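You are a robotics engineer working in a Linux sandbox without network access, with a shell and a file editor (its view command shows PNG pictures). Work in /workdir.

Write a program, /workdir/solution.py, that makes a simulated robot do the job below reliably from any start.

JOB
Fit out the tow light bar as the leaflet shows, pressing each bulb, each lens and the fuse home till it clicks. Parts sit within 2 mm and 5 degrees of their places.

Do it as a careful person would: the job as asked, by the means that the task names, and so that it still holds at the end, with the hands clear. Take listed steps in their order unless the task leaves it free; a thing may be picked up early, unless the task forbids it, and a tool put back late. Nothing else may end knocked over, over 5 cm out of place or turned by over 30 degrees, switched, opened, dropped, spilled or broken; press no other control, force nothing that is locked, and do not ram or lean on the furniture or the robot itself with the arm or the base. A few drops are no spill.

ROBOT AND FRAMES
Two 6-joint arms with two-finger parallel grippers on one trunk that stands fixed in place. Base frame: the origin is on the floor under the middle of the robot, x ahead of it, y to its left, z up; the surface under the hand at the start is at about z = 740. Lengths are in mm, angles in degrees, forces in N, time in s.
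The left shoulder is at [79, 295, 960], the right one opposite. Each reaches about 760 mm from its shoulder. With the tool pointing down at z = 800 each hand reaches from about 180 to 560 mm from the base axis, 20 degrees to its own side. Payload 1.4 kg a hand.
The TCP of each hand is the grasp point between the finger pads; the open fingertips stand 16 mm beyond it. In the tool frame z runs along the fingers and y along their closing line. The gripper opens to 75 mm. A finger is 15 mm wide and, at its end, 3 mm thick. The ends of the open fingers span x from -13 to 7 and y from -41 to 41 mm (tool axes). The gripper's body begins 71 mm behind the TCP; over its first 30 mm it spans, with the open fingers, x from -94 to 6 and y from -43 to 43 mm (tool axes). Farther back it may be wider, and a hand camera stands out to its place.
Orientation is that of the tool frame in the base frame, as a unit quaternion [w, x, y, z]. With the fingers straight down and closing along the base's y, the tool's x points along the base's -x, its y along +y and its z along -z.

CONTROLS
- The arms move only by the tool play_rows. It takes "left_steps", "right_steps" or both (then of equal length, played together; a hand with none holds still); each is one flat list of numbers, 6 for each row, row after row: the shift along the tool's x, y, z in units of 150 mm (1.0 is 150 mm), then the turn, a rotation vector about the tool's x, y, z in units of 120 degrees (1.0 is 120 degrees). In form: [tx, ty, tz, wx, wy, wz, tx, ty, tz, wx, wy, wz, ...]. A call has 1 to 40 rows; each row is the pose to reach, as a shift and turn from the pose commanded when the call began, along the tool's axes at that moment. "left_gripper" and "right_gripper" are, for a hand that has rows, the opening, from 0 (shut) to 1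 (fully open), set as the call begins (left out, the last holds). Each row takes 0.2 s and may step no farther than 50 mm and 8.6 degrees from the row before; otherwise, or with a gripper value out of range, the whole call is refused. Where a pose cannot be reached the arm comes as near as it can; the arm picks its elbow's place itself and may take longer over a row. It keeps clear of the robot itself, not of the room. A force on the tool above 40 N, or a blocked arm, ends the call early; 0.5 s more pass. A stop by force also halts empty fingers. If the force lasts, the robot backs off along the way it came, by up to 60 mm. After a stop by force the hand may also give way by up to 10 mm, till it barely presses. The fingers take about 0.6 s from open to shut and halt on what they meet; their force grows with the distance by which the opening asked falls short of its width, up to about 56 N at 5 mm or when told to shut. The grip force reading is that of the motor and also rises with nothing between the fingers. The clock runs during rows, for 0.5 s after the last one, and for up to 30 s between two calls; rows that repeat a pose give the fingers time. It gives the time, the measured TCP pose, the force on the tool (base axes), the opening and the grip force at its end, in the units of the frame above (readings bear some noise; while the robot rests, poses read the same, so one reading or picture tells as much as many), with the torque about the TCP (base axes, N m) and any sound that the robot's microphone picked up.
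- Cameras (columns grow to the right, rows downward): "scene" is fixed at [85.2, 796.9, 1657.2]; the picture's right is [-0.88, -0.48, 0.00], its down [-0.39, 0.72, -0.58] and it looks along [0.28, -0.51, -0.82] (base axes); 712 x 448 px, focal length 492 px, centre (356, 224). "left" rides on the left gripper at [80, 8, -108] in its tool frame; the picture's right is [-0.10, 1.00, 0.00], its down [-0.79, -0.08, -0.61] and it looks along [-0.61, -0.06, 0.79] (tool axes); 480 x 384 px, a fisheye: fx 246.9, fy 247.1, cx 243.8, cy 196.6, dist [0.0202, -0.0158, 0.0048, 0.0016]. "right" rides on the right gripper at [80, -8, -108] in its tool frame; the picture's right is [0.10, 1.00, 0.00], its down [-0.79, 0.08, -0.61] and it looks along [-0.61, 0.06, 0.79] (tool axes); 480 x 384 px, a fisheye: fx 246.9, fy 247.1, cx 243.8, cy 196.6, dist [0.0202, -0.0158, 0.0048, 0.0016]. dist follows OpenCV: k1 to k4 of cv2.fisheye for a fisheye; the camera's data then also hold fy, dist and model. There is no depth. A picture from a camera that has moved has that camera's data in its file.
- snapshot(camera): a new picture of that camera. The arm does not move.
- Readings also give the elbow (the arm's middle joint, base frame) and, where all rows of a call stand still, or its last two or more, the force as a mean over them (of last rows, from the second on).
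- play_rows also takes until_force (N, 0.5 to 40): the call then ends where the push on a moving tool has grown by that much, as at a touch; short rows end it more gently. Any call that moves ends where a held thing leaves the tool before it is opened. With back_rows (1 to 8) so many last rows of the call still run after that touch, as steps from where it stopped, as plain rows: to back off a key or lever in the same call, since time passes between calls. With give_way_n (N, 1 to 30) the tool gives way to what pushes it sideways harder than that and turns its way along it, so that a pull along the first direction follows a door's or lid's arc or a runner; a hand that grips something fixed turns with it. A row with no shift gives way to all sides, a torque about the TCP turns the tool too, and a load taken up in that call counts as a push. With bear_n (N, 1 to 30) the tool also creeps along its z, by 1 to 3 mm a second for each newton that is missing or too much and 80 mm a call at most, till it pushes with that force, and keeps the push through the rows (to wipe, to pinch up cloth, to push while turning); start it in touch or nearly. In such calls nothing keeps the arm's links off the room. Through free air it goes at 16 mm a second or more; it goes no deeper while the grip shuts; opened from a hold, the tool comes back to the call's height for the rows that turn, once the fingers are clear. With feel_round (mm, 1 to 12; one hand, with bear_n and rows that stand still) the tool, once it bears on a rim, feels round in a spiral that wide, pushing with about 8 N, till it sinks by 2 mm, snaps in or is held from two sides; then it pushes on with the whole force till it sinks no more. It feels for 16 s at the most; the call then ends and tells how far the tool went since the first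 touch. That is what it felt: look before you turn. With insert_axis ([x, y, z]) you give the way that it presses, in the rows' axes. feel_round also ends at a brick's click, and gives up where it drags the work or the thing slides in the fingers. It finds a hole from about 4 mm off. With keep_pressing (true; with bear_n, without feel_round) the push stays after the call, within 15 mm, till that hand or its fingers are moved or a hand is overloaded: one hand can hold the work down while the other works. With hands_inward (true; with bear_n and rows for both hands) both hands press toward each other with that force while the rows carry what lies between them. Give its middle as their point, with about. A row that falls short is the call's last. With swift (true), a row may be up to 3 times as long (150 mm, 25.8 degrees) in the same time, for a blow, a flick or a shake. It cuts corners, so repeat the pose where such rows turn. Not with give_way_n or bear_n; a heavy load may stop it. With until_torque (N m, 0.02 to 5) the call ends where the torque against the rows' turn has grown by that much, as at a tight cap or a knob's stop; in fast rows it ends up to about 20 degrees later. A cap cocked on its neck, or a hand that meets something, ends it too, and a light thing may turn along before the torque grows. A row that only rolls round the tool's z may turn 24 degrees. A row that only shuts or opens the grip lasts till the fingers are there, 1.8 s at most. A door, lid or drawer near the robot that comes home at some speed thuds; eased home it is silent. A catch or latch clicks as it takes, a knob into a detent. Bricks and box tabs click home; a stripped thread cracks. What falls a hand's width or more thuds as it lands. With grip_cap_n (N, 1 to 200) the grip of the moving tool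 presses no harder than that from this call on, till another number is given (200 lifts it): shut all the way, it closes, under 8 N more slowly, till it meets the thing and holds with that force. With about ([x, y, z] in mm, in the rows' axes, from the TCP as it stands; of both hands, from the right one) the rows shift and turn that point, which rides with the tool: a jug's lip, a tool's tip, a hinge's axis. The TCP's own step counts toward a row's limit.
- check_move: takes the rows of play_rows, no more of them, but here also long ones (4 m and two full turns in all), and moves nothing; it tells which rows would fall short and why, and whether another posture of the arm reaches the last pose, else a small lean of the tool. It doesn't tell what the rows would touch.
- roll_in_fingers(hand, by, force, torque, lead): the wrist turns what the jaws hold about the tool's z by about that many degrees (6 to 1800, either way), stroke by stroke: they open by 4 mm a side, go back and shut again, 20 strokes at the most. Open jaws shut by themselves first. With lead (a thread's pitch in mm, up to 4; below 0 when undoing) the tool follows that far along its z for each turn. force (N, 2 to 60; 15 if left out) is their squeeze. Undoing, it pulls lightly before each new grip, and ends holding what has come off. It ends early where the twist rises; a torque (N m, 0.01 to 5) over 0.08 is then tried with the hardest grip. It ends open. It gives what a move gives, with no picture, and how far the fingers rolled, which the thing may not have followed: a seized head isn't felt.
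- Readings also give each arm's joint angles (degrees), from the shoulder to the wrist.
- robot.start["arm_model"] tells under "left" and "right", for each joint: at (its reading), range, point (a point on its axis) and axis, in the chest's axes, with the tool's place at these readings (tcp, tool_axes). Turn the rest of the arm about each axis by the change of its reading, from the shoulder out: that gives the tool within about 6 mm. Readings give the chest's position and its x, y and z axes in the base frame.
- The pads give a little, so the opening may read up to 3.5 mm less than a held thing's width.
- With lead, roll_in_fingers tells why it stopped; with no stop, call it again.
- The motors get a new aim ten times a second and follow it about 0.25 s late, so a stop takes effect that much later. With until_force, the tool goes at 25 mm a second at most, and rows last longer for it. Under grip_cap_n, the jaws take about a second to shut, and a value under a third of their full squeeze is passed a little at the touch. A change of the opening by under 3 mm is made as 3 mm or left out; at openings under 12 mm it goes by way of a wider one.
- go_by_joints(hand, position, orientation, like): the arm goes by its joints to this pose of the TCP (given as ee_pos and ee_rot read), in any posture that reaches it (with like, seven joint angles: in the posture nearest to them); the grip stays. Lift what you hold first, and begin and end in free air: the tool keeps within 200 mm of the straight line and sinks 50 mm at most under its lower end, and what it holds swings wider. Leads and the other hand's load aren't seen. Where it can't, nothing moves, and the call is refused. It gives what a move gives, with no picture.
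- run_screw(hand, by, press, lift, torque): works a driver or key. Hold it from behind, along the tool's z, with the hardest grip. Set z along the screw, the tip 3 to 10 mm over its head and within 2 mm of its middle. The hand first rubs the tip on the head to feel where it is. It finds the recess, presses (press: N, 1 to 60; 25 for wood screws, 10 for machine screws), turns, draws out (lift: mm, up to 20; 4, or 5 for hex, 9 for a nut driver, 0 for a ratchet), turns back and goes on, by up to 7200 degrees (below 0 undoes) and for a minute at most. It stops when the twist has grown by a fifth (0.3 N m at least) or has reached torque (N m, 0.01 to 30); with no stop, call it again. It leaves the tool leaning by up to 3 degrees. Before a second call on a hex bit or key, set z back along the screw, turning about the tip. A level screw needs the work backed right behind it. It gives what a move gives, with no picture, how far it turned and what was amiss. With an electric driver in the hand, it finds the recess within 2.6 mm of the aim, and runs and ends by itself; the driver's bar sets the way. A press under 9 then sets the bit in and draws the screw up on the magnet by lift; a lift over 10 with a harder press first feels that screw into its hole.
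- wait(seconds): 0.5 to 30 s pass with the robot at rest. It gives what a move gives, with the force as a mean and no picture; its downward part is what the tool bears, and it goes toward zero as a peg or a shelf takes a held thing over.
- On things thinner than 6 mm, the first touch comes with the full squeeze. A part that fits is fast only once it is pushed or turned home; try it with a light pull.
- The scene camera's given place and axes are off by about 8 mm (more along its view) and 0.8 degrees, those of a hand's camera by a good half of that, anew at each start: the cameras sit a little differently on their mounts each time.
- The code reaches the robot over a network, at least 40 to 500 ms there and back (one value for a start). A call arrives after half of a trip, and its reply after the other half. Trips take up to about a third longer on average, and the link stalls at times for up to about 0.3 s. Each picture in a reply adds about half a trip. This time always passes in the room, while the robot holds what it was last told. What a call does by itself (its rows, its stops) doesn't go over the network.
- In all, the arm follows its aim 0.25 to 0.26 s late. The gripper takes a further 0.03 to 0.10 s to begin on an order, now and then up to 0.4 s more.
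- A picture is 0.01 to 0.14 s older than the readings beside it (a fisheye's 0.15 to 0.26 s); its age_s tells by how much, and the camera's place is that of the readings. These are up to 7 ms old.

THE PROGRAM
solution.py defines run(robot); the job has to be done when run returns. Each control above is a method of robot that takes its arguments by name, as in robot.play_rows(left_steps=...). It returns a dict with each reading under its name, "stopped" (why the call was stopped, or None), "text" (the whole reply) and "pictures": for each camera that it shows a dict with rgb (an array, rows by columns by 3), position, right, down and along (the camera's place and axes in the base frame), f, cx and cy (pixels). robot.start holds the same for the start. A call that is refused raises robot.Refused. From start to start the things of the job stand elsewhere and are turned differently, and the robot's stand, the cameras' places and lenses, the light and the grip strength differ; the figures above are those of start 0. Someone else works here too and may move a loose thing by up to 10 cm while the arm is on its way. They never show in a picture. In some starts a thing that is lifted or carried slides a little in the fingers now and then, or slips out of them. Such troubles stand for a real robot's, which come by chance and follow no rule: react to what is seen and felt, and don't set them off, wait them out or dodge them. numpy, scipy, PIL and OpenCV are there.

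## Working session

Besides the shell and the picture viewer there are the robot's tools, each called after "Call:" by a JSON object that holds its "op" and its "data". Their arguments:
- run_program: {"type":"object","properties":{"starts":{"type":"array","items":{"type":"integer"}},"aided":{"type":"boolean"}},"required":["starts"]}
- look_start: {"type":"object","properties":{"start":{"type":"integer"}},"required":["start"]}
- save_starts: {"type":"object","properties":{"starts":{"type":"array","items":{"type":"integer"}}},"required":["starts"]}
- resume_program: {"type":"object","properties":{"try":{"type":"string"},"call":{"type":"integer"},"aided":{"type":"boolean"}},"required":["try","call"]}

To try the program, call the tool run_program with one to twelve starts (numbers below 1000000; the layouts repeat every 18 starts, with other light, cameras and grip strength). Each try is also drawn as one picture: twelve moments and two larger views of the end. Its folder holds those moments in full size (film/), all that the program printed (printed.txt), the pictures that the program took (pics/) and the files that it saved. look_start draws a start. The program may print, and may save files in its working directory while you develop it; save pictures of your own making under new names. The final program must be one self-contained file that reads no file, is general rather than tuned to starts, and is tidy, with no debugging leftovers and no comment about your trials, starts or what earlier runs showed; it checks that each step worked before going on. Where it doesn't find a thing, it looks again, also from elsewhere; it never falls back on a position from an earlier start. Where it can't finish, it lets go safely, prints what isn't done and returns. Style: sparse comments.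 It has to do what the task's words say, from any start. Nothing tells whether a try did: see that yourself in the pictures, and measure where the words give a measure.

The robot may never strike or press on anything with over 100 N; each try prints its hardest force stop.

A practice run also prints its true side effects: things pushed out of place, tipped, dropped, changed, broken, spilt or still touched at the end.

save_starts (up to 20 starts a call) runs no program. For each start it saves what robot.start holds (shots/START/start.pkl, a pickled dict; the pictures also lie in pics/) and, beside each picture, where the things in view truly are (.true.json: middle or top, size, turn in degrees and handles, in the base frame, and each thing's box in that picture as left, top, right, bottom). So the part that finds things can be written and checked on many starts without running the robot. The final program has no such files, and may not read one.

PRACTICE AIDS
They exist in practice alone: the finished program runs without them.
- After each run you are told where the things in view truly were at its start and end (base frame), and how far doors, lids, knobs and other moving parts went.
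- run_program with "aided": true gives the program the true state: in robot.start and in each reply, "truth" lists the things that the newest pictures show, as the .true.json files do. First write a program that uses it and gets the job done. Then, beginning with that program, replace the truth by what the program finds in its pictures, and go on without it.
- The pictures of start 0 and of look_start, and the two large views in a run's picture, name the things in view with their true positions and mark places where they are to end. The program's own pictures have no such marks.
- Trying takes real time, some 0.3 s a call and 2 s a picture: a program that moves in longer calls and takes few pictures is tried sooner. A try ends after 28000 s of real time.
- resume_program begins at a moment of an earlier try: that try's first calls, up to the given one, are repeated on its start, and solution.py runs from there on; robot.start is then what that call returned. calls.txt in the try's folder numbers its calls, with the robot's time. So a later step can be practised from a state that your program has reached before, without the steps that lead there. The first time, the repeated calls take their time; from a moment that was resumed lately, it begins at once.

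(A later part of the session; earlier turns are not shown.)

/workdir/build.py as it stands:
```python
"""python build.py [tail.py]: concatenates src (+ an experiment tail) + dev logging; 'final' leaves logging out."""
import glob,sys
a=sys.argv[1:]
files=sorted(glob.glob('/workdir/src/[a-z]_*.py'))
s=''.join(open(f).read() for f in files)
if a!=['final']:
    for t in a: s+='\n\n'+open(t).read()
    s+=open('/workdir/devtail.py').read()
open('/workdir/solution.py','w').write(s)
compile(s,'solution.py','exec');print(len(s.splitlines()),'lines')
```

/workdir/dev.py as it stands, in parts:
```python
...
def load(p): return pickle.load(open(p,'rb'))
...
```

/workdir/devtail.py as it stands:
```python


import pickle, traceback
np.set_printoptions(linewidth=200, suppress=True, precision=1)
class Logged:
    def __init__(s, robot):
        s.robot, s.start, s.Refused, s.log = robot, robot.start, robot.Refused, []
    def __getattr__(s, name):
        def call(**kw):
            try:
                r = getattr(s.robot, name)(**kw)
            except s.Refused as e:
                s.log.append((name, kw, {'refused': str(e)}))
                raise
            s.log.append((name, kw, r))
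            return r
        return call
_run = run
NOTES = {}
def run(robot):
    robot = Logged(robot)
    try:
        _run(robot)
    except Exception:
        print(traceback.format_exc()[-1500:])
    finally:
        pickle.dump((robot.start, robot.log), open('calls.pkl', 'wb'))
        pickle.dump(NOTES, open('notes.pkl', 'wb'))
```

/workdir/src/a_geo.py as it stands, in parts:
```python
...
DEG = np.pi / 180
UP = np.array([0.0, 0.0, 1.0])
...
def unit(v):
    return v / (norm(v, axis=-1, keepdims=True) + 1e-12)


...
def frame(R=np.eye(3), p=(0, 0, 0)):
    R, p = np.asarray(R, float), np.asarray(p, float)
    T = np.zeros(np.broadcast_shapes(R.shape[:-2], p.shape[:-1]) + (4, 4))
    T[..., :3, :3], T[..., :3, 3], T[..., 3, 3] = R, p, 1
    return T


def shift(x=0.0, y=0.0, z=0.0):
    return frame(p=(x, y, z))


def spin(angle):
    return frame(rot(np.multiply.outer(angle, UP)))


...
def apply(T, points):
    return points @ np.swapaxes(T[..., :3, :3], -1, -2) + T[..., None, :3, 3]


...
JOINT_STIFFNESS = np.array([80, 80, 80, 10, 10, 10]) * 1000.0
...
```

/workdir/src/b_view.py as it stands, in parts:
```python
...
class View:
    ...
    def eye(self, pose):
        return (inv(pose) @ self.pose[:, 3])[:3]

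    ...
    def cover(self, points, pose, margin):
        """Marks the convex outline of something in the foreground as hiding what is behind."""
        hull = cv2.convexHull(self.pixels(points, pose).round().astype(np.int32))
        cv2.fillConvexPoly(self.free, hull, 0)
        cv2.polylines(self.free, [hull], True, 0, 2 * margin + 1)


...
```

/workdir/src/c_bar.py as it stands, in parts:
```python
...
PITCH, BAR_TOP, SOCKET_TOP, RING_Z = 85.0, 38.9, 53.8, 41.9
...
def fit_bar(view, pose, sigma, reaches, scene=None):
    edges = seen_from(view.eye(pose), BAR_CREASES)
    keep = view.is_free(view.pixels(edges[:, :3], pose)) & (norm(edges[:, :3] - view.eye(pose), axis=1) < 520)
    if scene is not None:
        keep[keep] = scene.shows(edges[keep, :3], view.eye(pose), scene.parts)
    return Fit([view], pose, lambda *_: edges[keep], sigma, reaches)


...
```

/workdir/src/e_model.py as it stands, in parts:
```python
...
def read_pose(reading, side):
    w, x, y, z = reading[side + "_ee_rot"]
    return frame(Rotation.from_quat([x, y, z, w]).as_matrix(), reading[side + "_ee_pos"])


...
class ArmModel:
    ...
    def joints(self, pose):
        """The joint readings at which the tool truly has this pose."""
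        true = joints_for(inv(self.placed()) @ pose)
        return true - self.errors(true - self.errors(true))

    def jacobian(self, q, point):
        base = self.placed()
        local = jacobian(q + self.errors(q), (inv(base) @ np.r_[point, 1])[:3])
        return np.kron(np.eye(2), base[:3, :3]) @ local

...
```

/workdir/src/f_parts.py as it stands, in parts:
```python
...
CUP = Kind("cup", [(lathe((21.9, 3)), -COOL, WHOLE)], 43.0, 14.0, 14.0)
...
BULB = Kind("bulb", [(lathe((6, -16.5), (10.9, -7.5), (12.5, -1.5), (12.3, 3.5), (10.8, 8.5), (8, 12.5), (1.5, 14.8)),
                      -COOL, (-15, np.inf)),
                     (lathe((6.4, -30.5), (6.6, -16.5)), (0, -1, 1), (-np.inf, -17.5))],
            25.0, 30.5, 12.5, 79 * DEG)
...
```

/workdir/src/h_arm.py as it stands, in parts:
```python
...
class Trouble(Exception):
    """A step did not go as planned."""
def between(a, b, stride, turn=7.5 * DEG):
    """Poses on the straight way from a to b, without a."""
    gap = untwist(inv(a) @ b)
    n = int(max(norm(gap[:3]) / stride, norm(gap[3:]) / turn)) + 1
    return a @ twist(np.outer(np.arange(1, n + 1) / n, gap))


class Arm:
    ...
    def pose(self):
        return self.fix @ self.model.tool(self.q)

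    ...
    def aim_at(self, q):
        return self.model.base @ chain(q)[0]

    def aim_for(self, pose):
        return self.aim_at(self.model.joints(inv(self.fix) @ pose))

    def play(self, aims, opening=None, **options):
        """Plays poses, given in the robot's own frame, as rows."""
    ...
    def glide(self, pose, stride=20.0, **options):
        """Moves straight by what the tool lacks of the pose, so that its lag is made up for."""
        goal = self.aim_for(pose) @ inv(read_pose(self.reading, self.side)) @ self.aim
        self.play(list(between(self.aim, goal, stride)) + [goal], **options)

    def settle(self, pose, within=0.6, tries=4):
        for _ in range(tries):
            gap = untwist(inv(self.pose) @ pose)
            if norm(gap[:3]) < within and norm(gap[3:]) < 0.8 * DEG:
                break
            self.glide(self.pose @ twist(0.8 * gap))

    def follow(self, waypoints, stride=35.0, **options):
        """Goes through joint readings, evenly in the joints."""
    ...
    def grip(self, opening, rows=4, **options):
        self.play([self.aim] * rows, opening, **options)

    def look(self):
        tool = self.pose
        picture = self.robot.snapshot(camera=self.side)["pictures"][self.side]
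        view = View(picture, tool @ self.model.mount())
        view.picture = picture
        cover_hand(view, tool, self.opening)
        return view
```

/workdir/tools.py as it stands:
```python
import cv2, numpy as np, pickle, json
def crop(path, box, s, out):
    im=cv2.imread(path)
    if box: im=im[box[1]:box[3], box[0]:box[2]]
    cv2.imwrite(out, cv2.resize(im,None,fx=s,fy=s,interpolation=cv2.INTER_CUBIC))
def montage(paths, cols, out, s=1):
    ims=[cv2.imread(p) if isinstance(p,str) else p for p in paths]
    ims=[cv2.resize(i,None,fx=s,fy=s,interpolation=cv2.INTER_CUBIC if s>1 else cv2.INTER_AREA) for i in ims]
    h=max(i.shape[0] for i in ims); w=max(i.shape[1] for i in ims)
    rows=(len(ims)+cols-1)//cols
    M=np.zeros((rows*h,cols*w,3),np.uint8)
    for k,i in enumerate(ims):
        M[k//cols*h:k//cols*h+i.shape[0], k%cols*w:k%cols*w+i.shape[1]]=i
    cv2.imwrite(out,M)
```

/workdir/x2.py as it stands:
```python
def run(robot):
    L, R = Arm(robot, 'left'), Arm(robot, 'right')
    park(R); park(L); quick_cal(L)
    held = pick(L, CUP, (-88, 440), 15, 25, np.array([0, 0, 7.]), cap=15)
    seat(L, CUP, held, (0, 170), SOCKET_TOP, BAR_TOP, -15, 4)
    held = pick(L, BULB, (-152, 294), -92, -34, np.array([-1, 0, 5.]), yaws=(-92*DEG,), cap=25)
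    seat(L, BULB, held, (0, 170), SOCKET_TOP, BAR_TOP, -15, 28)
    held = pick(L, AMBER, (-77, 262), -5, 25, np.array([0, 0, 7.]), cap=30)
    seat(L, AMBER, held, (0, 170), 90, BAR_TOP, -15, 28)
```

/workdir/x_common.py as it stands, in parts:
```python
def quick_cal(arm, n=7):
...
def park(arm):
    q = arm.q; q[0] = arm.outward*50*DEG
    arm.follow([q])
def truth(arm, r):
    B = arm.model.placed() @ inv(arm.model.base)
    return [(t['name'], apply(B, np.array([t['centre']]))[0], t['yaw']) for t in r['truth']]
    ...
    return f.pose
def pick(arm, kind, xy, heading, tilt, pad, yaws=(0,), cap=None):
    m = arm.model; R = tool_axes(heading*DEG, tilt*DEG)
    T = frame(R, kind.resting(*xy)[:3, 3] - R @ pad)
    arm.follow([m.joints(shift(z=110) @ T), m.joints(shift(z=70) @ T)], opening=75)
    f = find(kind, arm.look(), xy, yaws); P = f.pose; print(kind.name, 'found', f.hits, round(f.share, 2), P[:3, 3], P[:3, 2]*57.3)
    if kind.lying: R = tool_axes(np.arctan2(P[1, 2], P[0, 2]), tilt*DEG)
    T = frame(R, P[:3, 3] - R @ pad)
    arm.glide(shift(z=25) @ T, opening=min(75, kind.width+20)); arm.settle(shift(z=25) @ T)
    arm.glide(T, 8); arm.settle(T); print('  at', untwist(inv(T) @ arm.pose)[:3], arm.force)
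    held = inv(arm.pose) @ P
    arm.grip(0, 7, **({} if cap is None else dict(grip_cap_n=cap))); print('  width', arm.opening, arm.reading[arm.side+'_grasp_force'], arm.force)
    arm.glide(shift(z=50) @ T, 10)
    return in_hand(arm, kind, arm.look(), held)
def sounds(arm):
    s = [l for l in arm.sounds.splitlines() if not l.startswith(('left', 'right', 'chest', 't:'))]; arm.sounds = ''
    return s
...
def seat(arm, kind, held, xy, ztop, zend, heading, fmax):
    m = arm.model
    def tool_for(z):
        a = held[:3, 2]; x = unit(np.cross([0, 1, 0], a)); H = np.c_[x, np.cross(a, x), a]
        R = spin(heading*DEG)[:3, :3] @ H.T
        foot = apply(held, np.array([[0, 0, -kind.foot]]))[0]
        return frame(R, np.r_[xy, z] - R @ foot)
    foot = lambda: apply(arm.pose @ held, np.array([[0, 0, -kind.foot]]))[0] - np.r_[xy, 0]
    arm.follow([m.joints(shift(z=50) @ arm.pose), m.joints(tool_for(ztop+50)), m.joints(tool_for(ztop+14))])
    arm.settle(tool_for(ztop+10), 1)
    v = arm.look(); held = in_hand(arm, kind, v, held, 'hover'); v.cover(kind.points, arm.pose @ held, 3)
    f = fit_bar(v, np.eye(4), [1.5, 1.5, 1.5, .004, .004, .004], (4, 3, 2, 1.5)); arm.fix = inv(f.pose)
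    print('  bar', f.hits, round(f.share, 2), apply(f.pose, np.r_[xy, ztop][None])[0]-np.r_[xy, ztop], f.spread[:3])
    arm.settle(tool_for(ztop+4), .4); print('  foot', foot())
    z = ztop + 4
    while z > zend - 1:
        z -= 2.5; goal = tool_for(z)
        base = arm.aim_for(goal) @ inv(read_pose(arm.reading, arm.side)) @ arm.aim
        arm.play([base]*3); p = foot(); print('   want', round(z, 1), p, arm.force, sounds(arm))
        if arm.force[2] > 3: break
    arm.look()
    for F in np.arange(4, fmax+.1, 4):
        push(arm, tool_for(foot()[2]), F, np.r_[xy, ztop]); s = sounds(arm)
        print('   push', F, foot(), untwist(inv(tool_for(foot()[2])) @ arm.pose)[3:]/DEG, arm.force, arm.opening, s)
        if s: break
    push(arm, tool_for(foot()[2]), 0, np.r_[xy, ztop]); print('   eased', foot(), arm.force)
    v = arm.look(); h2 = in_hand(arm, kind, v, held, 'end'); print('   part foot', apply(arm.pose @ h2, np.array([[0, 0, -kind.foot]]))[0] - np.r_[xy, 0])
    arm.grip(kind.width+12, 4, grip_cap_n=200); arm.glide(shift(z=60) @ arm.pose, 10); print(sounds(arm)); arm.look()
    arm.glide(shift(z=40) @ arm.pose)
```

View /workdir/v/a.png

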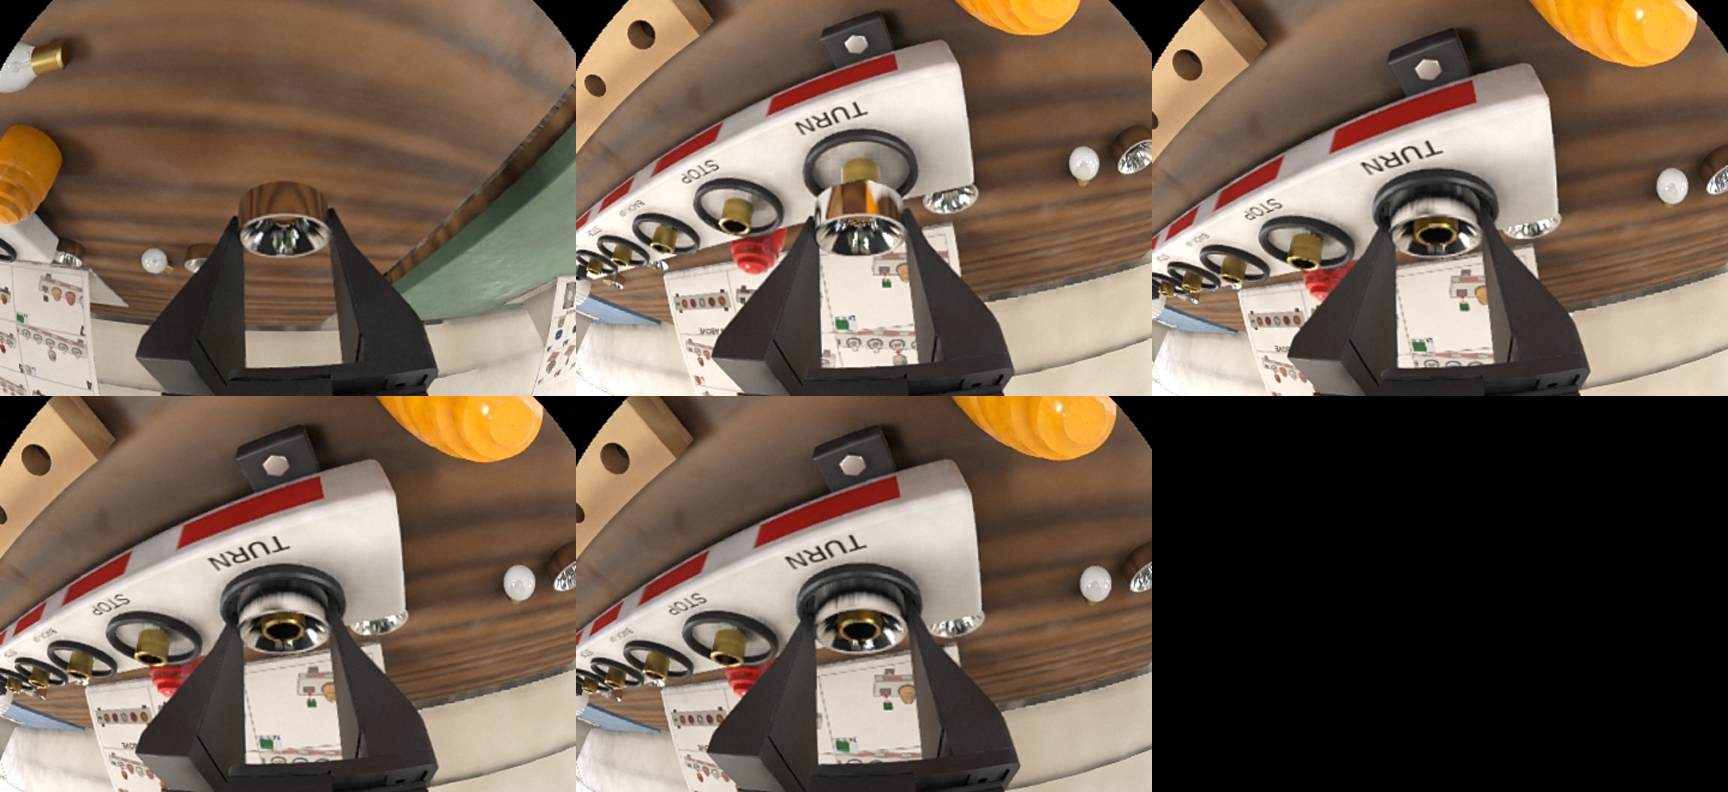

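```bash
cd /workdir
python - <<'EOF'
s=open('src/h_arm.py').read()
s=s.replace("""        self.play(list(between(self.aim, goal, stride)) + [goal], **options)
""","""        self.play(list(between(self.aim, goal, stride)) + [goal], **options)
        if norm(self.pose[:3, 3] - pose[:3, 3]) > 12:
            self.relax()
            raise Trouble(f"{self.side} arm: held back")

    def relax(self):
        self.play(between(self.aim, read_pose(self.reading, self.side), 10.0))
""")
open('src/h_arm.py','w').write(s)
s=open('x_common.py').read()
s=s.replace("    for F in np.arange(4, fmax+.1, 4):","    for F in np.arange(4, fmax+.1, 4) if fmax else []:")
s=s.replace("pick(arm, kind, xy","pick(arm, kind, xy")
open('x_common.py','w').write(s)
s=open('x2.py').read()
s=s.replace("np.array([0, 0, 7.]), cap=15)","np.array([0, 0, 8.]), cap=15)").replace("SOCKET_TOP, BAR_TOP, -15, 4)","SOCKET_TOP, BAR_TOP+5.5, -15, 0)").replace("(0, 170), 90, BAR_TOP","(0, 170), 86, BAR_TOP")
open('x2.py','w').write(s)
EOF
python build.py x_common.py x2.py
```

```text
745 lines
```

Call:
{"op": "run_program", "data": {"starts": [3], "aided": true}}

```text
start 3: the program ran to its end; ended at 82 s after 49 calls; force stops 0; side effects: lb bar is still touched; picture: runs/011_start3/film.png
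truly, at the start (base frame, mm): reflector cup middle [422.0, 424.0, 748.0], turned -14.0 degrees; reflector cup middle [583.0, 368.0, 748.0], turned -35.0 degrees; reflector cup middle [581.0, -160.0, 748.0], turned 175.0 degrees; reflector cup middle [589.0, 199.0, 748.0], turned -44.0 degrees; reflector cup middle [610.0, -367.0, 748.0], turned -135.0 degrees; push-in bulb middle [592.0, 315.0, 751.0], turned 85.0 degrees; amber beehive lens middle [416.0, -314.0, 768.0], turned 61.0 degrees; push-in bulb middle [359.0, 287.0, 751.0], turned 128.0 degrees; red beehive lens middle [200.0, 203.0, 768.0], turned 90.0 degrees; push-in bulb middle [284.0, -14.0, 751.0], turned -179.0 degrees; white beehive lens middle [590.0, -535.0, 768.0], turned 160.0 degrees; push-in bulb middle [346.0, -185.0, 751.0], turned -2.0 degrees; red beehive lens middle [574.0, 32.0, 768.0], turned 65.0 degrees; push-in bulb middle [288.0, -126.0, 751.0], turned -125.0 degrees; amber beehive lens middle [433.0, 246.0, 768.0], turned 137.0 degrees; green fuse middle [357.0, -234.0, 744.0], turned 11.0 degrees
truly, at the end (base frame, mm): reflector cup middle [454.0, 468.0, 748.0], turned -14.0 degrees; reflector cup middle [583.0, 368.0, 748.0], turned -35.0 degrees; reflector cup middle [581.0, -160.0, 748.0], turned 175.0 degrees; reflector cup middle [589.0, 199.0, 748.0], turned -44.0 degrees; reflector cup middle [610.0, -367.0, 748.0], turned -135.0 degrees; push-in bulb middle [592.0, 315.0, 751.0], turned 85.0 degrees; amber beehive lens middle [416.0, -314.0, 768.0], turned 61.0 degrees; push-in bulb middle [359.0, 287.0, 751.0], turned 128.0 degrees; push-in bulb middle [284.0, -14.0, 751.0], turned -179.0 degrees; white beehive lens middle [590.0, -535.0, 768.0], turned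 160.0 degrees; push-in bulb middle [346.0, -185.0, 751.0], turned -2.0 degrees; red beehive lens middle [574.0, 32.0, 768.0], turned 65.0 degrees; push-in bulb middle [288.0, -126.0, 751.0], turned -125.0 degrees; amber beehive lens middle [433.0, 246.0, 768.0], turned 137.0 degrees; green fuse middle [357.0, -234.0, 744.0], turned 11.0 degrees; bulb block middle [393.0, -37.0, 749.0], turned -90.0 degrees
mount True
last [0.5 0.5 1.5]
cup found 61 0.75 [-87.8 441.   14. ] [-0.1 -0.1 57.3]
  at [ 1.5 -0.3  0.4] [1.4 0.4 0.2]
  width 0.0 39.6 [-0.2  0.  -0. ]
  in hand  0 0.0 [-1.5  0.3  7.6] axis [-24.2  -0.2 -51.9] moved [0. 0. 0.] [ 0.  0. -0.] [3. 1. 3.]
  in hand hover 8 0.11 [0.3 0.3 8.4] axis [-21.7   0.5 -53. ] moved [ 1.8 -0.1  0.8] [ 0.7 -2.7 -0.3] [1.6 0.6 2.3]
  bar 278 0.63 [1.3 2.2 0.5] [0.2 0.2 0.2]
  foot [ 0.5  0.4 58.5]
   want 55.3 [-0.8  0.8 54.6] [0.1 0.2 0.1] []
   want 52.8 [ 0.2  0.7 52.7] [ 0.   0.1 -0.1] []
   want 50.3 [-0.4  0.3 50.5] [ 0.6 -0.4  0.2] []
   want 47.8 [ 0.6  0.2 48.3] [-0.4  0.7  0.1] []
   want 45.3 [ 0.2 -0.2 46.8] [-0.1  0.2 -0.1] []
   want 42.8 [ 0.9 -0.2 43.6] [0.2 0.2 1.9] []
   eased [ 0.6  0.6 43.6] [ 0.6  0.  -0. ]
  in hand end 5 0.07 [-0.5  0.3  7.8] axis [-22.4   0.6 -52.7] moved [-0.7  0.  -0.6] [ 0.1  0.7 -0. ] [2.2 0.9 2.1]
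   part foot [ 0.9  0.5 44.4]
Traceback (most recent call last):
  File "solution.py", line 740, in run
    _run(robot)
    ~~~~^^^^^^^
  File "solution.py", line 713, in run
    seat(L, CUP, held, (0, 170), SOCKET_TOP, BAR_TOP+5.5, -15, 0)
    ~~~~^^^^^^^^^^^^^^^^^^^^^^^^^^^^^^^^^^^^^^^^^^^^^^^^^^^^^^^^^
  File "solution.py", line 705, in seat
    arm.grip(kind.width+12, 4, grip_cap_n=200); arm.glide(shift(z=60) @ arm.pose, 10); print(sounds(arm)); arm.look()
                                                ~~~~~~~~~^^^^^^^^^^^^^^^^^^^^^^^^^^^^
  File "solution.py", line 592, in glide
    raise Trouble(f"{self.side} arm: held back")
<run_path>.Trouble: left arm: held back
```

```bash
cd /workdir
python - <<'EOF'
s=open('x_common.py').read()
s=s.replace("""    arm.glide(shift(z=50) @ T, 10)
""","""    if arm.opening < 8:
        arm.grip(75, grip_cap_n=200); arm.glide(shift(z=80) @ T, 10)
        name = kind.name.split()[0]; r = arm.robot.snapshot(camera=arm.side)
        p = min((t[1] for t in truth(arm, r) if name in t[0]), key=lambda p: norm(p[:2]-xy))
        return pick(arm, kind, p[:2], heading, tilt, pad, yaws, cap)
    arm.glide(shift(z=50) @ T, 10)
""")
open('x_common.py','w').write(s)
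EOF
python build.py x_common.py x2.py
```

```text
750 lines
```

Call:
{"op": "run_program", "data": {"starts": [3], "aided": true}}

```text
start 3: the program ran to its end; ended at 201 s after 140 calls; force stops 0; side effects: none; picture: runs/012_start3/film.png
truly, at the start (base frame, mm): reflector cup middle [422.0, 424.0, 748.0], turned -14.0 degrees; reflector cup middle [583.0, 368.0, 748.0], turned -35.0 degrees; reflector cup middle [581.0, -160.0, 748.0], turned 175.0 degrees; reflector cup middle [589.0, 199.0, 748.0], turned -44.0 degrees; reflector cup middle [610.0, -367.0, 748.0], turned -135.0 degrees; push-in bulb middle [592.0, 315.0, 751.0], turned 85.0 degrees; amber beehive lens middle [416.0, -314.0, 768.0], turned 61.0 degrees; push-in bulb middle [359.0, 287.0, 751.0], turned 128.0 degrees; red beehive lens middle [200.0, 203.0, 768.0], turned 90.0 degrees; push-in bulb middle [284.0, -14.0, 751.0], turned -179.0 degrees; white beehive lens middle [590.0, -535.0, 768.0], turned 160.0 degrees; push-in bulb middle [346.0, -185.0, 751.0], turned -2.0 degrees; red beehive lens middle [574.0, 32.0, 768.0], turned 65.0 degrees; push-in bulb middle [288.0, -126.0, 751.0], turned -125.0 degrees; amber beehive lens middle [433.0, 246.0, 768.0], turned 137.0 degrees; green fuse middle [357.0, -234.0, 744.0], turned 11.0 degrees
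truly, at the end (base frame, mm): reflector cup middle [583.0, 368.0, 748.0], turned -35.0 degrees; reflector cup middle [581.0, -160.0, 748.0], turned 175.0 degrees; reflector cup middle [589.0, 199.0, 748.0], turned -44.0 degrees; reflector cup middle [610.0, -367.0, 748.0], turned -135.0 degrees; push-in bulb middle [592.0, 315.0, 751.0], turned 85.0 degrees; amber beehive lens middle [416.0, -314.0, 768.0], turned 61.0 degrees; push-in bulb middle [284.0, -14.0, 751.0], turned -179.0 degrees; white beehive lens middle [590.0, -535.0, 768.0], turned 160.0 degrees; push-in bulb middle [346.0, -185.0, 751.0], turned -2.0 degrees; red beehive lens middle [574.0, 32.0, 768.0], turned 65.0 degrees; push-in bulb middle [288.0, -126.0, 751.0], turned -125.0 degrees; amber beehive lens middle [510.0, 155.0, 809.0], turned 127.0 degrees; green fuse middle [357.0, -234.0, 744.0], turned 11.0 degrees; bulb block middle [393.0, -37.0, 749.0], turned -90.0 degrees; light bar leaflet middle [741.0, -17.0, 873.0], turned -92.0 degrees
 0.1 50.3] [0.  0.5 0.1] [ 2.6 -0.9 -0.1] 23.8 []
   push 8.0 [-3.9  1.5 43.1] [0. 1. 0.] [ 2.3 -0.7  5. ] 23.8 []
   push 12.0 [-5.7  1.8 39.8] [-0.   1.4  0.1] [-1.4  0.6 12.5] 23.8 []
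   push 16.0 [-4.1  1.2 37.5] [-0.3  0.7  0.2] [-1.4  0.5 16.4] 23.8 ['heard: snap']
   eased [ 0.4 -0.4 42.6] [-2.7  0.6  3.6]
  in hand end 4 0.05 [-0.3  0.3  4.9] axis [-43.9  -0.5 -36.8] moved [ 0.5  0.1 -0.6] [ 0.1  0.5 -0.2] [1.9 0.5 2. ]
   part foot [-0.6 -0.2 42.5]
[]
amber lens found 72 0.58 [-77.2 260.7  16.1] [ 0.  -0.2 57.3]
  at [0.4 0.1 0.2] [ 0.  -0.1  0.3]
  width 50.2 29.5 [-0.2  0.1  0.4]
  in hand  40 0.31 [0.  0.1 6.9] axis [-25.1  -0.3 -51.5] moved [0.5 0.3 0.1] [-0.1  1.1  0. ] [0.4 0.2 1.3]
  in hand hover 35 0.27 [-0.1  0.1  7.1] axis [-25.6  -0.3 -51.3] moved [-0.1 -0.   0.2] [0.  0.5 0. ] [0.4 0.2 1.4]
  bar 276 0.61 [0.5 0.9 0.9] [0.2 0.3 0.2]
  foot [ 0.3 -0.1 89.6]
   want 87.5 [ 0.4 -0.1 89.7] [ 0.5 -0.3 -0.4] []
   want 85.0 [ 0.7 -0.3 88.3] [-0.   0.2  0.4] []
   want 82.5 [-1.5  0.1 81.9] [-0.3  0.1 -0.1] []
   want 80.0 [ 0.4  0.5 78.6] [-0.1  0.1 -0. ] []
   want 77.5 [ 0.1  0.4 77.4] [ 0.3 -0.   0.2] []
   want 75.0 [ 0.9  0.2 75.8] [ 0.4 -0.4  0.2] []
   want 72.5 [ 0.6 -0.4 74.5] [-0.  -0.1  0.3] []
   want 70.0 [-2.3  0.2 68. ] [-0.3  0.5  0.1] []
   want 67.5 [-0.1  0.1 67.8] [-0.4  0.2 -0.3] []
   want 65.0 [ 0.1  0.  65.2] [0.  0.2 0.2] []
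   want 62.5 [ 0.   0.  63.8] [ 0.1 -0.2  0.4] []
   want 60.0 [ 0.6 -0.4 59. ] [-0.2 -0.2  0.3] []
   want 57.5 [ 1.  -0.2 58.4] [0.  0.2 0.1] []
   want 55.0 [-0.3  0.2 54.7] [ 0.2 -0.1  0.3] []
   want 52.5 [-0.6  0.3 52.1] [-0.3 -0.1 -0.1] []
   want 50.0 [-1.3  0.4 48.5] [-0.5  0.5 -0.1] []
   want 47.5 [ 0.5  0.4 48.1] [-0.7 -0.2 -0.2] []
   want 45.0 [ 0.4 -1.1 44.8] [ 0.1 -0.2 -0.2] []
   want 42.5 [-0.2  0.1 43.5] [ 0.2 -0.1  0.1] []
   want 40.0 [ 0.3  0.5 43. ] [-1.2 -0.2  1.7] []
   want 37.5 [ 0.2 -0.6 42.4] [-2.8  0.7  3.5] []
   push 4.0 [-1.   1.  39.9] [-0.3  0.1  0. ] [ 0.4 -0.5  3.6] 50.2 []
   push 8.0 [-2.   0.4 38.5] [-0.1  0.4  0.1] [-0.4  0.1  7.1] 50.2 []
   push 12.0 [-2.6  0.4 37.2] [-0.1  0.4  0.1] [ 0.2 -0.1 12.8] 50.2 []
   push 16.0 [-3.6  2.  36.3] [-0.2  0.7  0. ] [-0.1  0.  15.6] 50.2 []
   push 20.0 [-4.   1.4 34.6] [-0.5  1.   0.3] [-0.5  0.1 19.1] 50.2 ['heard: snap']
   eased [ 0.1 -0.1 38.5] [-1.   0.2  1.6]
  in hand end 28 0.22 [-2.2  0.   4.6] axis [-30.2   0.2 -48.7] moved [-2.2 -0.1 -2.5] [ 0.5  5.2 -0.2] [1.  0.3 2.1]
   part foot [-0.6 -0.1 41.8]
[]
```

```bash
cd /workdir; sed -n 16,36p runs/012_start3/printed.txt; python -c "
from dev import *
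import glob
p=sorted(glob.glob('runs/012_start3/pics/*_left.png'))[-12:];montage([cv2.imread(x)[70:270,130:370] for x in p],6,'v/a.png',1.3)
S,L=load('runs/012_start3/calls.pkl')
for n,kw,r in L:
    if n=='snapshot': print([(t['name'][:9],t['centre'],t['tilt']) for t in r['truth'] if abs(t['centre'][0]-510)<9 and abs(t['centre'][1]-155)<9])
" | tail -10
```

```text
   part foot [ 2.3  0.9 53.4]
[]
bulb found 53 0.69 [-153.3  294.1   12.4] [ -2.3 -56.2  10.9]
  at [ 0.   0.  -0.3] [ 0.4  0.7 -0.6]
  width 23.8 20.9 [ 0.1 -0.3  0.8]
  in hand  26 0.34 [-0.8  0.2  5.6] axis [-41.8  -0.5 -39.1] moved [0.3 0.2 0.3] [-0.4  1.5  0.5] [1.1 0.2 1.1]
  in hand hover 10 0.13 [-0.9  0.2  5.4] axis [-43.6  -0.7 -37.2] moved [-0.1  0.  -0.2] [-0.2  2.6  0.2] [1.2 0.5 1.4]
  bar 192 0.45 [0.1 1.5 0.5] [0.3 0.3 0.1]
  foot [-1.3 -0.1 56.1]
   want 55.3 [ 0.3 -0.1 56.6] [-0.2 -0.2  0. ] []
   want 52.8 [ 0.6 -0.9 55. ] [-1.9  1.1  3.2] []
   push 4.0 [-3.   0.1 50.3] [0.  0.5 0.1] [ 2.6 -0.9 -0.1] 23.8 []
   push 8.0 [-3.9  1.5 43.1] [0. 1. 0.] [ 2.3 -0.7  5. ] 23.8 []
   push 12.0 [-5.7  1.8 39.8] [-0.   1.4  0.1] [-1.4  0.6 12.5] 23.8 []
   push 16.0 [-4.1  1.2 37.5] [-0.3  0.7  0.2] [-1.4  0.5 16.4] 23.8 ['heard: snap']
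   eased [ 0.4 -0.4 42.6] [-2.7  0.6  3.6]
  in hand end 4 0.05 [-0.3  0.3  4.9] axis [-43.9  -0.5 -36.8] moved [ 0.5  0.1 -0.6] [ 0.1  0.5 -0.2] [1.9 0.5 2. ]
   part foot [-0.6 -0.2 42.5]
[]
amber lens found 72 0.58 [-77.2 260.7  16.1] [ 0.  -0.2 57.3]
  at [0.4 0.1 0.2] [ 0.  -0.1  0.3]
[('reflector', [510.0, 155.0, 788.0], 0), ('push-in b', [510.0, 154.0, 827.0], 0)]
[('reflector', [510.0, 155.0, 788.0], 0), ('push-in b', [511.0, 155.0, 818.0], 3)]
[('reflector', [510.0, 155.0, 788.0], 0), ('push-in b', [510.0, 155.0, 806.0], 0)]
[('reflector', [510.0, 155.0, 788.0], 0), ('push-in b', [510.0, 155.0, 806.0], 0)]
[('reflector', [510.0, 155.0, 788.0], 0), ('push-in b', [510.0, 155.0, 806.0], 0)]
[('reflector', [510.0, 155.0, 788.0], 0), ('push-in b', [510.0, 155.0, 806.0], 0)]
[('reflector', [510.0, 155.0, 788.0], 0), ('push-in b', [510.0, 155.0, 806.0], 0), ('amber bee', [509.0, 154.0, 863.0], 1)]
[('reflector', [510.0, 155.0, 788.0], 0), ('push-in b', [510.0, 155.0, 806.0], 0), ('amber bee', [510.0, 155.0, 813.0], 2)]
[('reflector', [510.0, 155.0, 788.0], 0), ('push-in b', [510.0, 155.0, 806.0], 0), ('amber bee', [510.0, 155.0, 809.0], 0)]
[('reflector', [510.0, 155.0, 788.0], 0), ('push-in b', [510.0, 155.0, 806.0], 0), ('amber bee', [510.0, 155.0, 809.0], 0)]
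```

View /workdir/v/a.png

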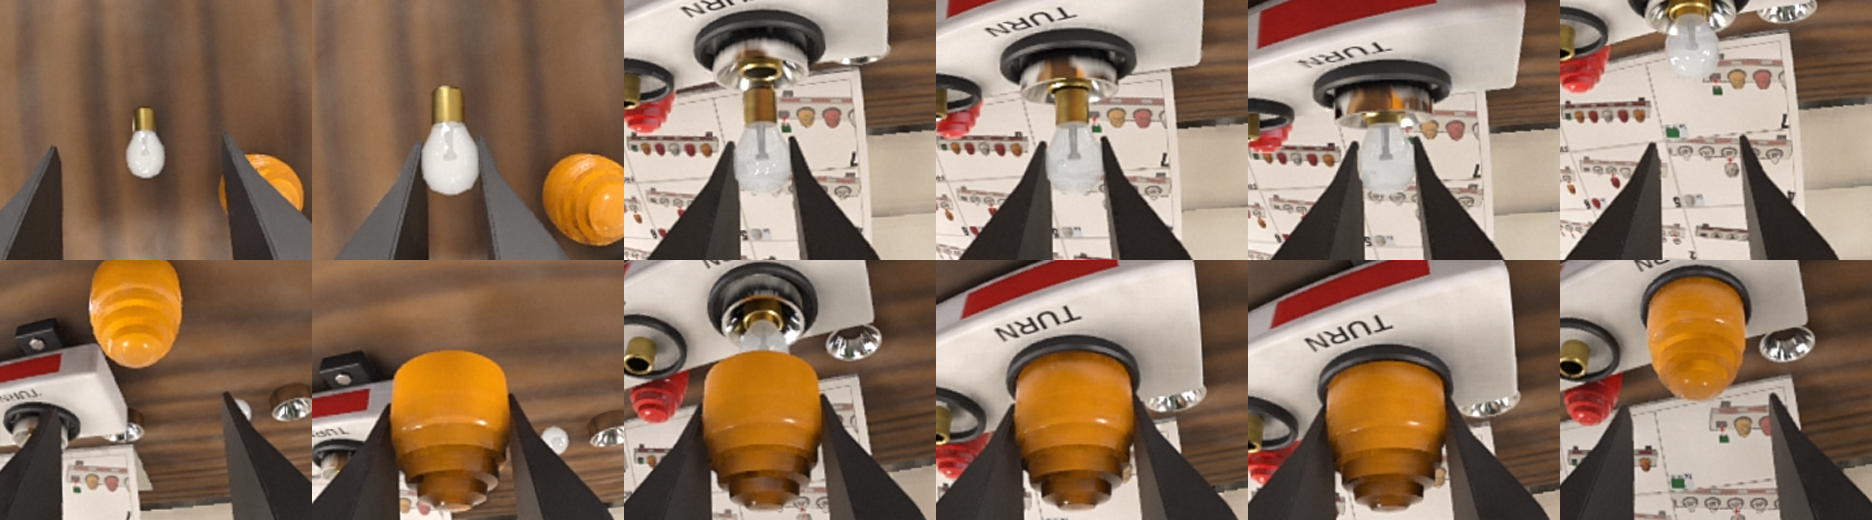

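```bash
cd /workdir; sed -n 1,16p runs/012_start3/printed.txt
python -c "
from dev import *
import glob
p=sorted(glob.glob('runs/012_start3/pics/*_left.png'))[-18:-12];montage([cv2.imread(x)[80:240,150:350] for x in p],6,'v/a.png',1.55)
S,L=load('runs/012_start3/calls.pkl')
for n,kw,r in L[:60]:
    if n=='snapshot': print([(t['name'][:9],t['centre'],t['tilt']) for t in r['truth'] if abs(t['centre'][0]-510)<9 and abs(t['centre'][1]-155)<9],end='')
"
```

```text
mount True
last [0.3 0.3 0.6]
cup found 70 0.86 [-88.2 439.8  14. ] [-0.1 -0.1 57.3]
  at [ 0.1  0.1 -0.2] [-0.9  0.2  0.4]
  width 42.6 12.5 [-0.1 -0.1  0.2]
  in hand  46 0.66 [-1.7 -0.   7.3] axis [-23.2  -0.2 -52.4] moved [-1.5  0.1 -0.9] [-0.3 -1.   0.1] [1.3 0.3 1.7]
  in hand hover 26 0.37 [-1.7 -0.   7.2] axis [-23.   -0.1 -52.5] moved [-0.1  0.  -0.1] [ 0.1 -0.3 -0. ] [1.5 0.5 2.1]
  bar 240 0.54 [0.5 1.8 0.8] [0.2 0.2 0.2]
  foot [-0.1 -0.2 57.7]
   want 55.3 [ 0.3  1.2 55.2] [-0.3 -0.1  0.1] []
   want 52.8 [ 0.5  0.6 53.4] [-0.2  0.1 -0. ] []
   want 50.3 [ 1.9 -0.5 52.5] [ 0.6 -0.3  0.4] []
   want 47.8 [ 1.7 -1.  52.2] [-0.1 -0.1  4. ] []
   eased [ 1.   0.4 52.9] [ 0.4 -0.3 -0.1]
  in hand end 20 0.28 [-2.5  0.5  7. ] axis [-20.9  -1.  -53.3] moved [-0.8  0.6 -0.2] [-0.8 -2.2  0.3] [1.6 0.4 2.2]
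   part foot [ 2.3  0.9 53.4]
[][][][][][][][][][('reflector', [509.0, 154.0, 813.0], 1)][('reflector', [511.0, 156.0, 803.0], 1)][('reflector', [510.0, 156.0, 803.0], 1)][('reflector', [510.0, 155.0, 788.0], 0)][('reflector', [510.0, 155.0, 788.0], 0)][('reflector', [510.0, 155.0, 788.0], 0)]
```

View /workdir/v/a.png

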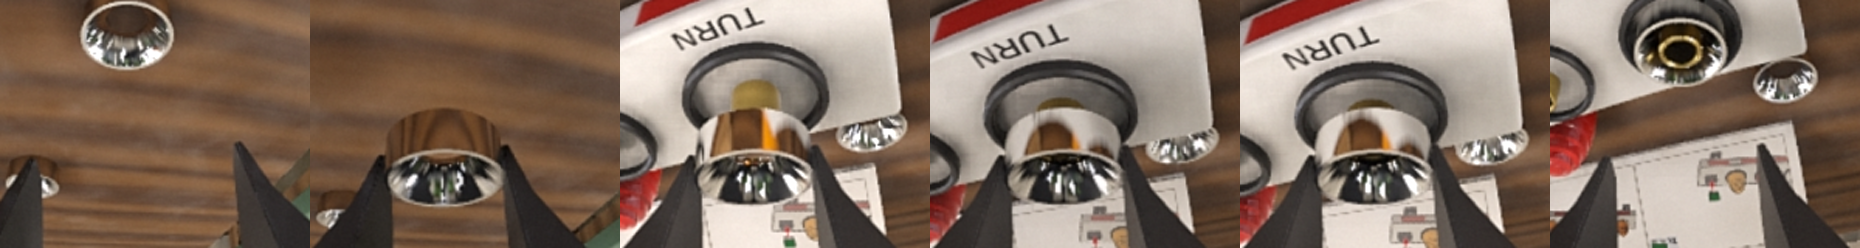

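```bash
cd /workdir; cat > x3.py <<'EOF'
def trials(arm, kind, held, xy, ztop, heading):
    m = arm.model
    def tool_for(z, o=(0, 0)):
        a = held[:3, 2]; x = unit(np.cross([0, 1, 0], a)); H = np.c_[x, np.cross(a, x), a]
        R = spin(heading*DEG)[:3, :3] @ H.T
        foot = apply(held, np.array([[0, 0, -kind.foot]]))[0]
        return frame(R, np.r_[np.add(xy, o), z] - R @ foot)
    foot = lambda: apply(arm.pose @ held, np.array([[0, 0, -kind.foot]]))[0] - np.r_[xy, ztop]
    arm.follow([m.joints(shift(z=50) @ arm.pose), m.joints(tool_for(ztop+50)), m.joints(tool_for(ztop+14))])
    v = arm.look(); v.cover(kind.points, arm.pose @ held, 3)
    f = fit_bar(v, np.eye(4), [1.5, 1.5, 1.5, .004, .004, .004], (4, 3, 2, 1.5)); arm.fix = inv(f.pose)
    name = kind.name
    def tru():
        r = arm.robot.snapshot(camera=arm.side)
        return [(np.array(t['centre'])-(510, 155, 0), t['tilt']) for t in r['truth'] if name in t['name'] and abs(t['centre'][0]-510) < 15 and abs(t['centre'][1]-155) < 15]
    for method, o in [('spiral', (2.5, 0)), ('spiral', (-2.5, 0)), ('spiral', (0, 2.5)), ('spiral', (-2.5, -2.5)), ('wide', (2.5, 0)), ('wide', (-2.5, 0)), ('wide', (0, 2.5)), ('wide', (3, -3))] + ([('feel', (2.5, 0)), ('feel', (-2.5, 2))] if kind is CUP else [('feel', (-2.5, 2))]):
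        arm.glide(tool_for(ztop+20, o), 8); arm.glide(tool_for(ztop+10, o), 4); a = foot(); arm.glide(tool_for(ztop+3, o), 3); b = foot()
        base = arm.aim @ inv(arm.aim_for(tool_for(ztop+3, o))) ; base = arm.aim_for(tool_for(ztop, o)) @ inv(read_pose(arm.reading, arm.side)) @ arm.aim
        bias = inv(arm.aim_for(tool_for(ztop, o))) @ base
        def aim(F, d):
            q = m.joints(inv(arm.fix) @ tool_for(ztop, np.add(o, d)))
            return arm.aim_at(q + m.jacobian(q, np.r_[xy, ztop])[:3].T @ (-UP*F) / JOINT_STIFFNESS) @ bias
        arm.play([aim(F, (0, 0)) for F in (0, 1, 2, 3, 3)]); print(method, o, a, b, 'touch', foot(), arm.force, end=' ')
        if method == 'feel':
            try:
                arm.play([arm.aim]*2, bear_n=6, feel_round=6, insert_axis=[float(x) for x in -arm.pose[2, :3]])
            except Trouble as e: print(e)
            print(foot(), arm.force, tru(), sounds(arm)); arm.aim = read_pose(arm.reading, arm.side)
        else:
            R = 6 if method == 'spiral' else 11
            for k in range(2):
                t = np.linspace(0, 1, 19)[1:] + k
                arm.play([aim(3, R*s/2*np.array([np.cos(s*4*np.pi), np.sin(s*4*np.pi)])) for s in t] + [aim(3, (0, 0))]*2); print(foot(), end=' ')
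                if foot()[2] < -3.5: break
            print(arm.force, tru(), sounds(arm))
        if kind is BULB and method == 'feel': break
        arm.relax(); arm.glide(shift(z=12) @ arm.pose, 4)
    if kind is CUP:
        arm.glide(tool_for(ztop+6), 4); arm.glide(tool_for(ztop), 3)
    arm.grip(kind.width+12, 4, grip_cap_n=200); arm.glide(shift(z=60) @ arm.pose, 10); print(tru())
def run(robot):
    L, R = Arm(robot, 'left'), Arm(robot, 'right')
    park(R); park(L); quick_cal(L)
    held = pick(L, CUP, (-88, 440), 15, 25, np.array([0, 0, 8.]), cap=15)
    trials(L, CUP, held, (0, 170), SOCKET_TOP, -15)
    held = pick(L, BULB, (-152, 294), -92, -34, np.array([-1, 0, 5.]), yaws=(-92*DEG,), cap=25)
    trials(L, BULB, held, (0, 170), SOCKET_TOP, -15)
    print('.'*1500)
EOF
python build.py x_common.py x3.py
```

```text
789 lines
```

Call:
{"op": "run_program", "data": {"starts": [3], "aided": true}}

```text
start 3: the program ran to its end; ended at 216 s after 110 calls; force stops 0; side effects: lb cup is still touched; picture: runs/013_start3/film.png
truly, at the start (base frame, mm): reflector cup middle [422.0, 424.0, 748.0], turned -14.0 degrees; reflector cup middle [583.0, 368.0, 748.0], turned -35.0 degrees; reflector cup middle [581.0, -160.0, 748.0], turned 175.0 degrees; reflector cup middle [589.0, 199.0, 748.0], turned -44.0 degrees; reflector cup middle [610.0, -367.0, 748.0], turned -135.0 degrees; push-in bulb middle [592.0, 315.0, 751.0], turned 85.0 degrees; amber beehive lens middle [416.0, -314.0, 768.0], turned 61.0 degrees; push-in bulb middle [359.0, 287.0, 751.0], turned 128.0 degrees; red beehive lens middle [200.0, 203.0, 768.0], turned 90.0 degrees; push-in bulb middle [284.0, -14.0, 751.0], turned -179.0 degrees; white beehive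 lens middle [590.0, -535.0, 768.0], turned 160.0 degrees; push-in bulb middle [346.0, -185.0, 751.0], turned -2.0 degrees; red beehive lens middle [574.0, 32.0, 768.0], turned 65.0 degrees; push-in bulb middle [288.0, -126.0, 751.0], turned -125.0 degrees; amber beehive lens middle [433.0, 246.0, 768.0], turned 137.0 degrees; green fuse middle [357.0, -234.0, 744.0], turned 11.0 degrees
truly, at the end (base frame, mm): reflector cup middle [468.0, 160.0, 798.0], turned -45.0 degrees; reflector cup middle [583.0, 368.0, 748.0], turned -35.0 degrees; reflector cup middle [581.0, -160.0, 748.0], turned 175.0 degrees; reflector cup middle [589.0, 199.0, 748.0], turned -44.0 degrees; reflector cup middle [610.0, -367.0, 748.0], turned -135.0 degrees; push-in bulb middle [592.0, 315.0, 751.0], turned 85.0 degrees; amber beehive lens middle [416.0, -314.0, 768.0], turned 61.0 degrees; push-in bulb middle [359.0, 287.0, 751.0], turned 128.0 degrees; push-in bulb middle [284.0, -14.0, 751.0], turned -179.0 degrees; white beehive lens middle [590.0, -535.0, 768.0], turned 160.0 degrees; push-in bulb middle [346.0, -185.0, 751.0], turned -2.0 degrees; red beehive lens middle [574.0, 32.0, 768.0], turned 65.0 degrees; push-in bulb middle [288.0, -126.0, 751.0], turned -125.0 degrees; amber beehive lens middle [433.0, 246.0, 768.0], turned 137.0 degrees; green fuse middle [357.0, -234.0, 744.0], turned 11.0 degrees; bulb block middle [393.0, -37.0, 749.0], turned -90.0 degrees
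mount True
last [0.5 0.4 0.8]
cup found 72 0.9 [-87.  439.6  14.1] [ 0.  -0.  57.3]
  at [0.4 0.4 0.2] [ 0.5 -0.1  0.3]
  width 42.6 12.9 [0.2 0.1 0.2]
  in hand  45 0.64 [-1.1 -0.1  7.7] axis [-23.3  -0.1 -52.4] moved [-0.6  0.3 -0.1] [-0.1 -1.   0.1] [1.2 0.3 1.7]
spiral (2.5, 0) [ 3.7  1.4 10.6] [3.  1.1 3.2] touch [ 0.4 -0.5 -5.3] [-0.1  0.4  0.6] [ 0.6 -0.4 -9. ] [ 1.5 -0.4  0.7] [(array([  0.,   0., 796.]), 1)] []
spiral (-2.5, 0) [-3.8  1.5 12.8] [-1.6 -1.3  3.9] touch [-3.7  1.  -0.9] [-0.1 -1.   2.7] [-3.8  0.5 -0.8] [-4.2  0.5 -0.4] [1.4 0.2 3.3] [(array([ -5.,   1., 805.]), 0)] []
spiral (0, 2.5) [ 2.8  1.4 17.9] [-0.9  2.1  0.6] touch [-1.2  2.7 -0.6] [-0.6  0.   2.7] [-1.   3.1 -0.5] [ 0.1  2.8 -0.7] [ 0.3 -0.3  4.1] [(array([ -1.,   3., 805.]), 0)] []
spiral (-2.5, -2.5) [-1.3 -3.8 17.8] [-1.6 -2.9  3.1] touch [-3.2 -2.2 -0.9] [-0.1 -0.1  4.2] [-2.9 -2.2 -0.8] [-2.6 -2.6 -1. ] [ 0.1 -0.8  5.4] [(array([ -3.,  -2., 804.]), 0)] []
wide (2.5, 0) [ 4.1 -0.4 17.1] [1.9 0.3 2.2] touch [ 0.3 -0.3 -7. ] [ 0.7 -0.8  0.3] [  0.4   0.1 -14.4] [ 1.2 -0.9  0. ] [(array([  0.,   0., 790.]), 1)] []
wide (-2.5, 0) [-1.2 -0.4 16.5] [-2.2  0.2  3.4] touch [-3.8  0.8 -1. ] [0.5 0.1 4.1] [-3.9  0.6 -0.9] [-2.  -2.1 -0.9] [ 1.2 -0.2  5.3] [(array([ -3.,  -2., 805.]), 2)] []
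wide (0, 2.5) [ 1.   0.9 15.5] [-0.   3.4  1. ] touch [-1.2  2.7 -0.8] [0.5 0.4 3. ] [-1.4  3.9 -1. ] [  0.4   0.8 -11.4] [ 2.4 -2.  -1.6] [(array([ -1.,   1., 794.]), 3)] []
wide (3, -3) [ 5.1 -4.9 17.2] [ 2.  -2.6  0.2] touch [-0.1 -1.7 -5.5] [1.9 0.  1.5] [  0.1  -0.8 -11.8] [ 2.2 -0.9 -1. ] [(array([ -1.,   0., 794.]), 2)] []
feel (2.5, 0) [ 4.2 -0.9 16.9] [ 3.  -0.4  4. ] touch [-0.2 -0.1 -6.4] [ 2.1 -0.1 -0.1] [  0.7  -2.8 -18.4] [-0.8  0.1  6.2] [(array([  0.,   0., 789.]), 1)] ['the left tool went since the first touch: [0.8, -0.6, -2.1]']
Traceback (most recent call last):
  File "solution.py", line 784, in run
    _run(robot)
    ~~~~^^^^^^^
  File "solution.py", line 758, in run
    trials(L, CUP, held, (0, 170), SOCKET_TOP, -15)
    ~~~~~~^^^^^^^^^^^^^^^^^^^^^^^^^^^^^^^^^^^^^^^^^
  File "solution.py", line 730, in trials
    arm.glide(tool_for(ztop+20, o), 8); arm.glide(tool_for(ztop+10, o), 4); a = foot(); arm.glide(tool_for(ztop+3, o), 3); b = foot()
    ~~~~~~~~~^^^^^^^^^^^^^^^^^^^^^^^^^
  File "solution.py", line 592, in glide
    raise Trouble(f"{self.side} arm: held back")
<run_path>.Trouble: left arm: held back
```

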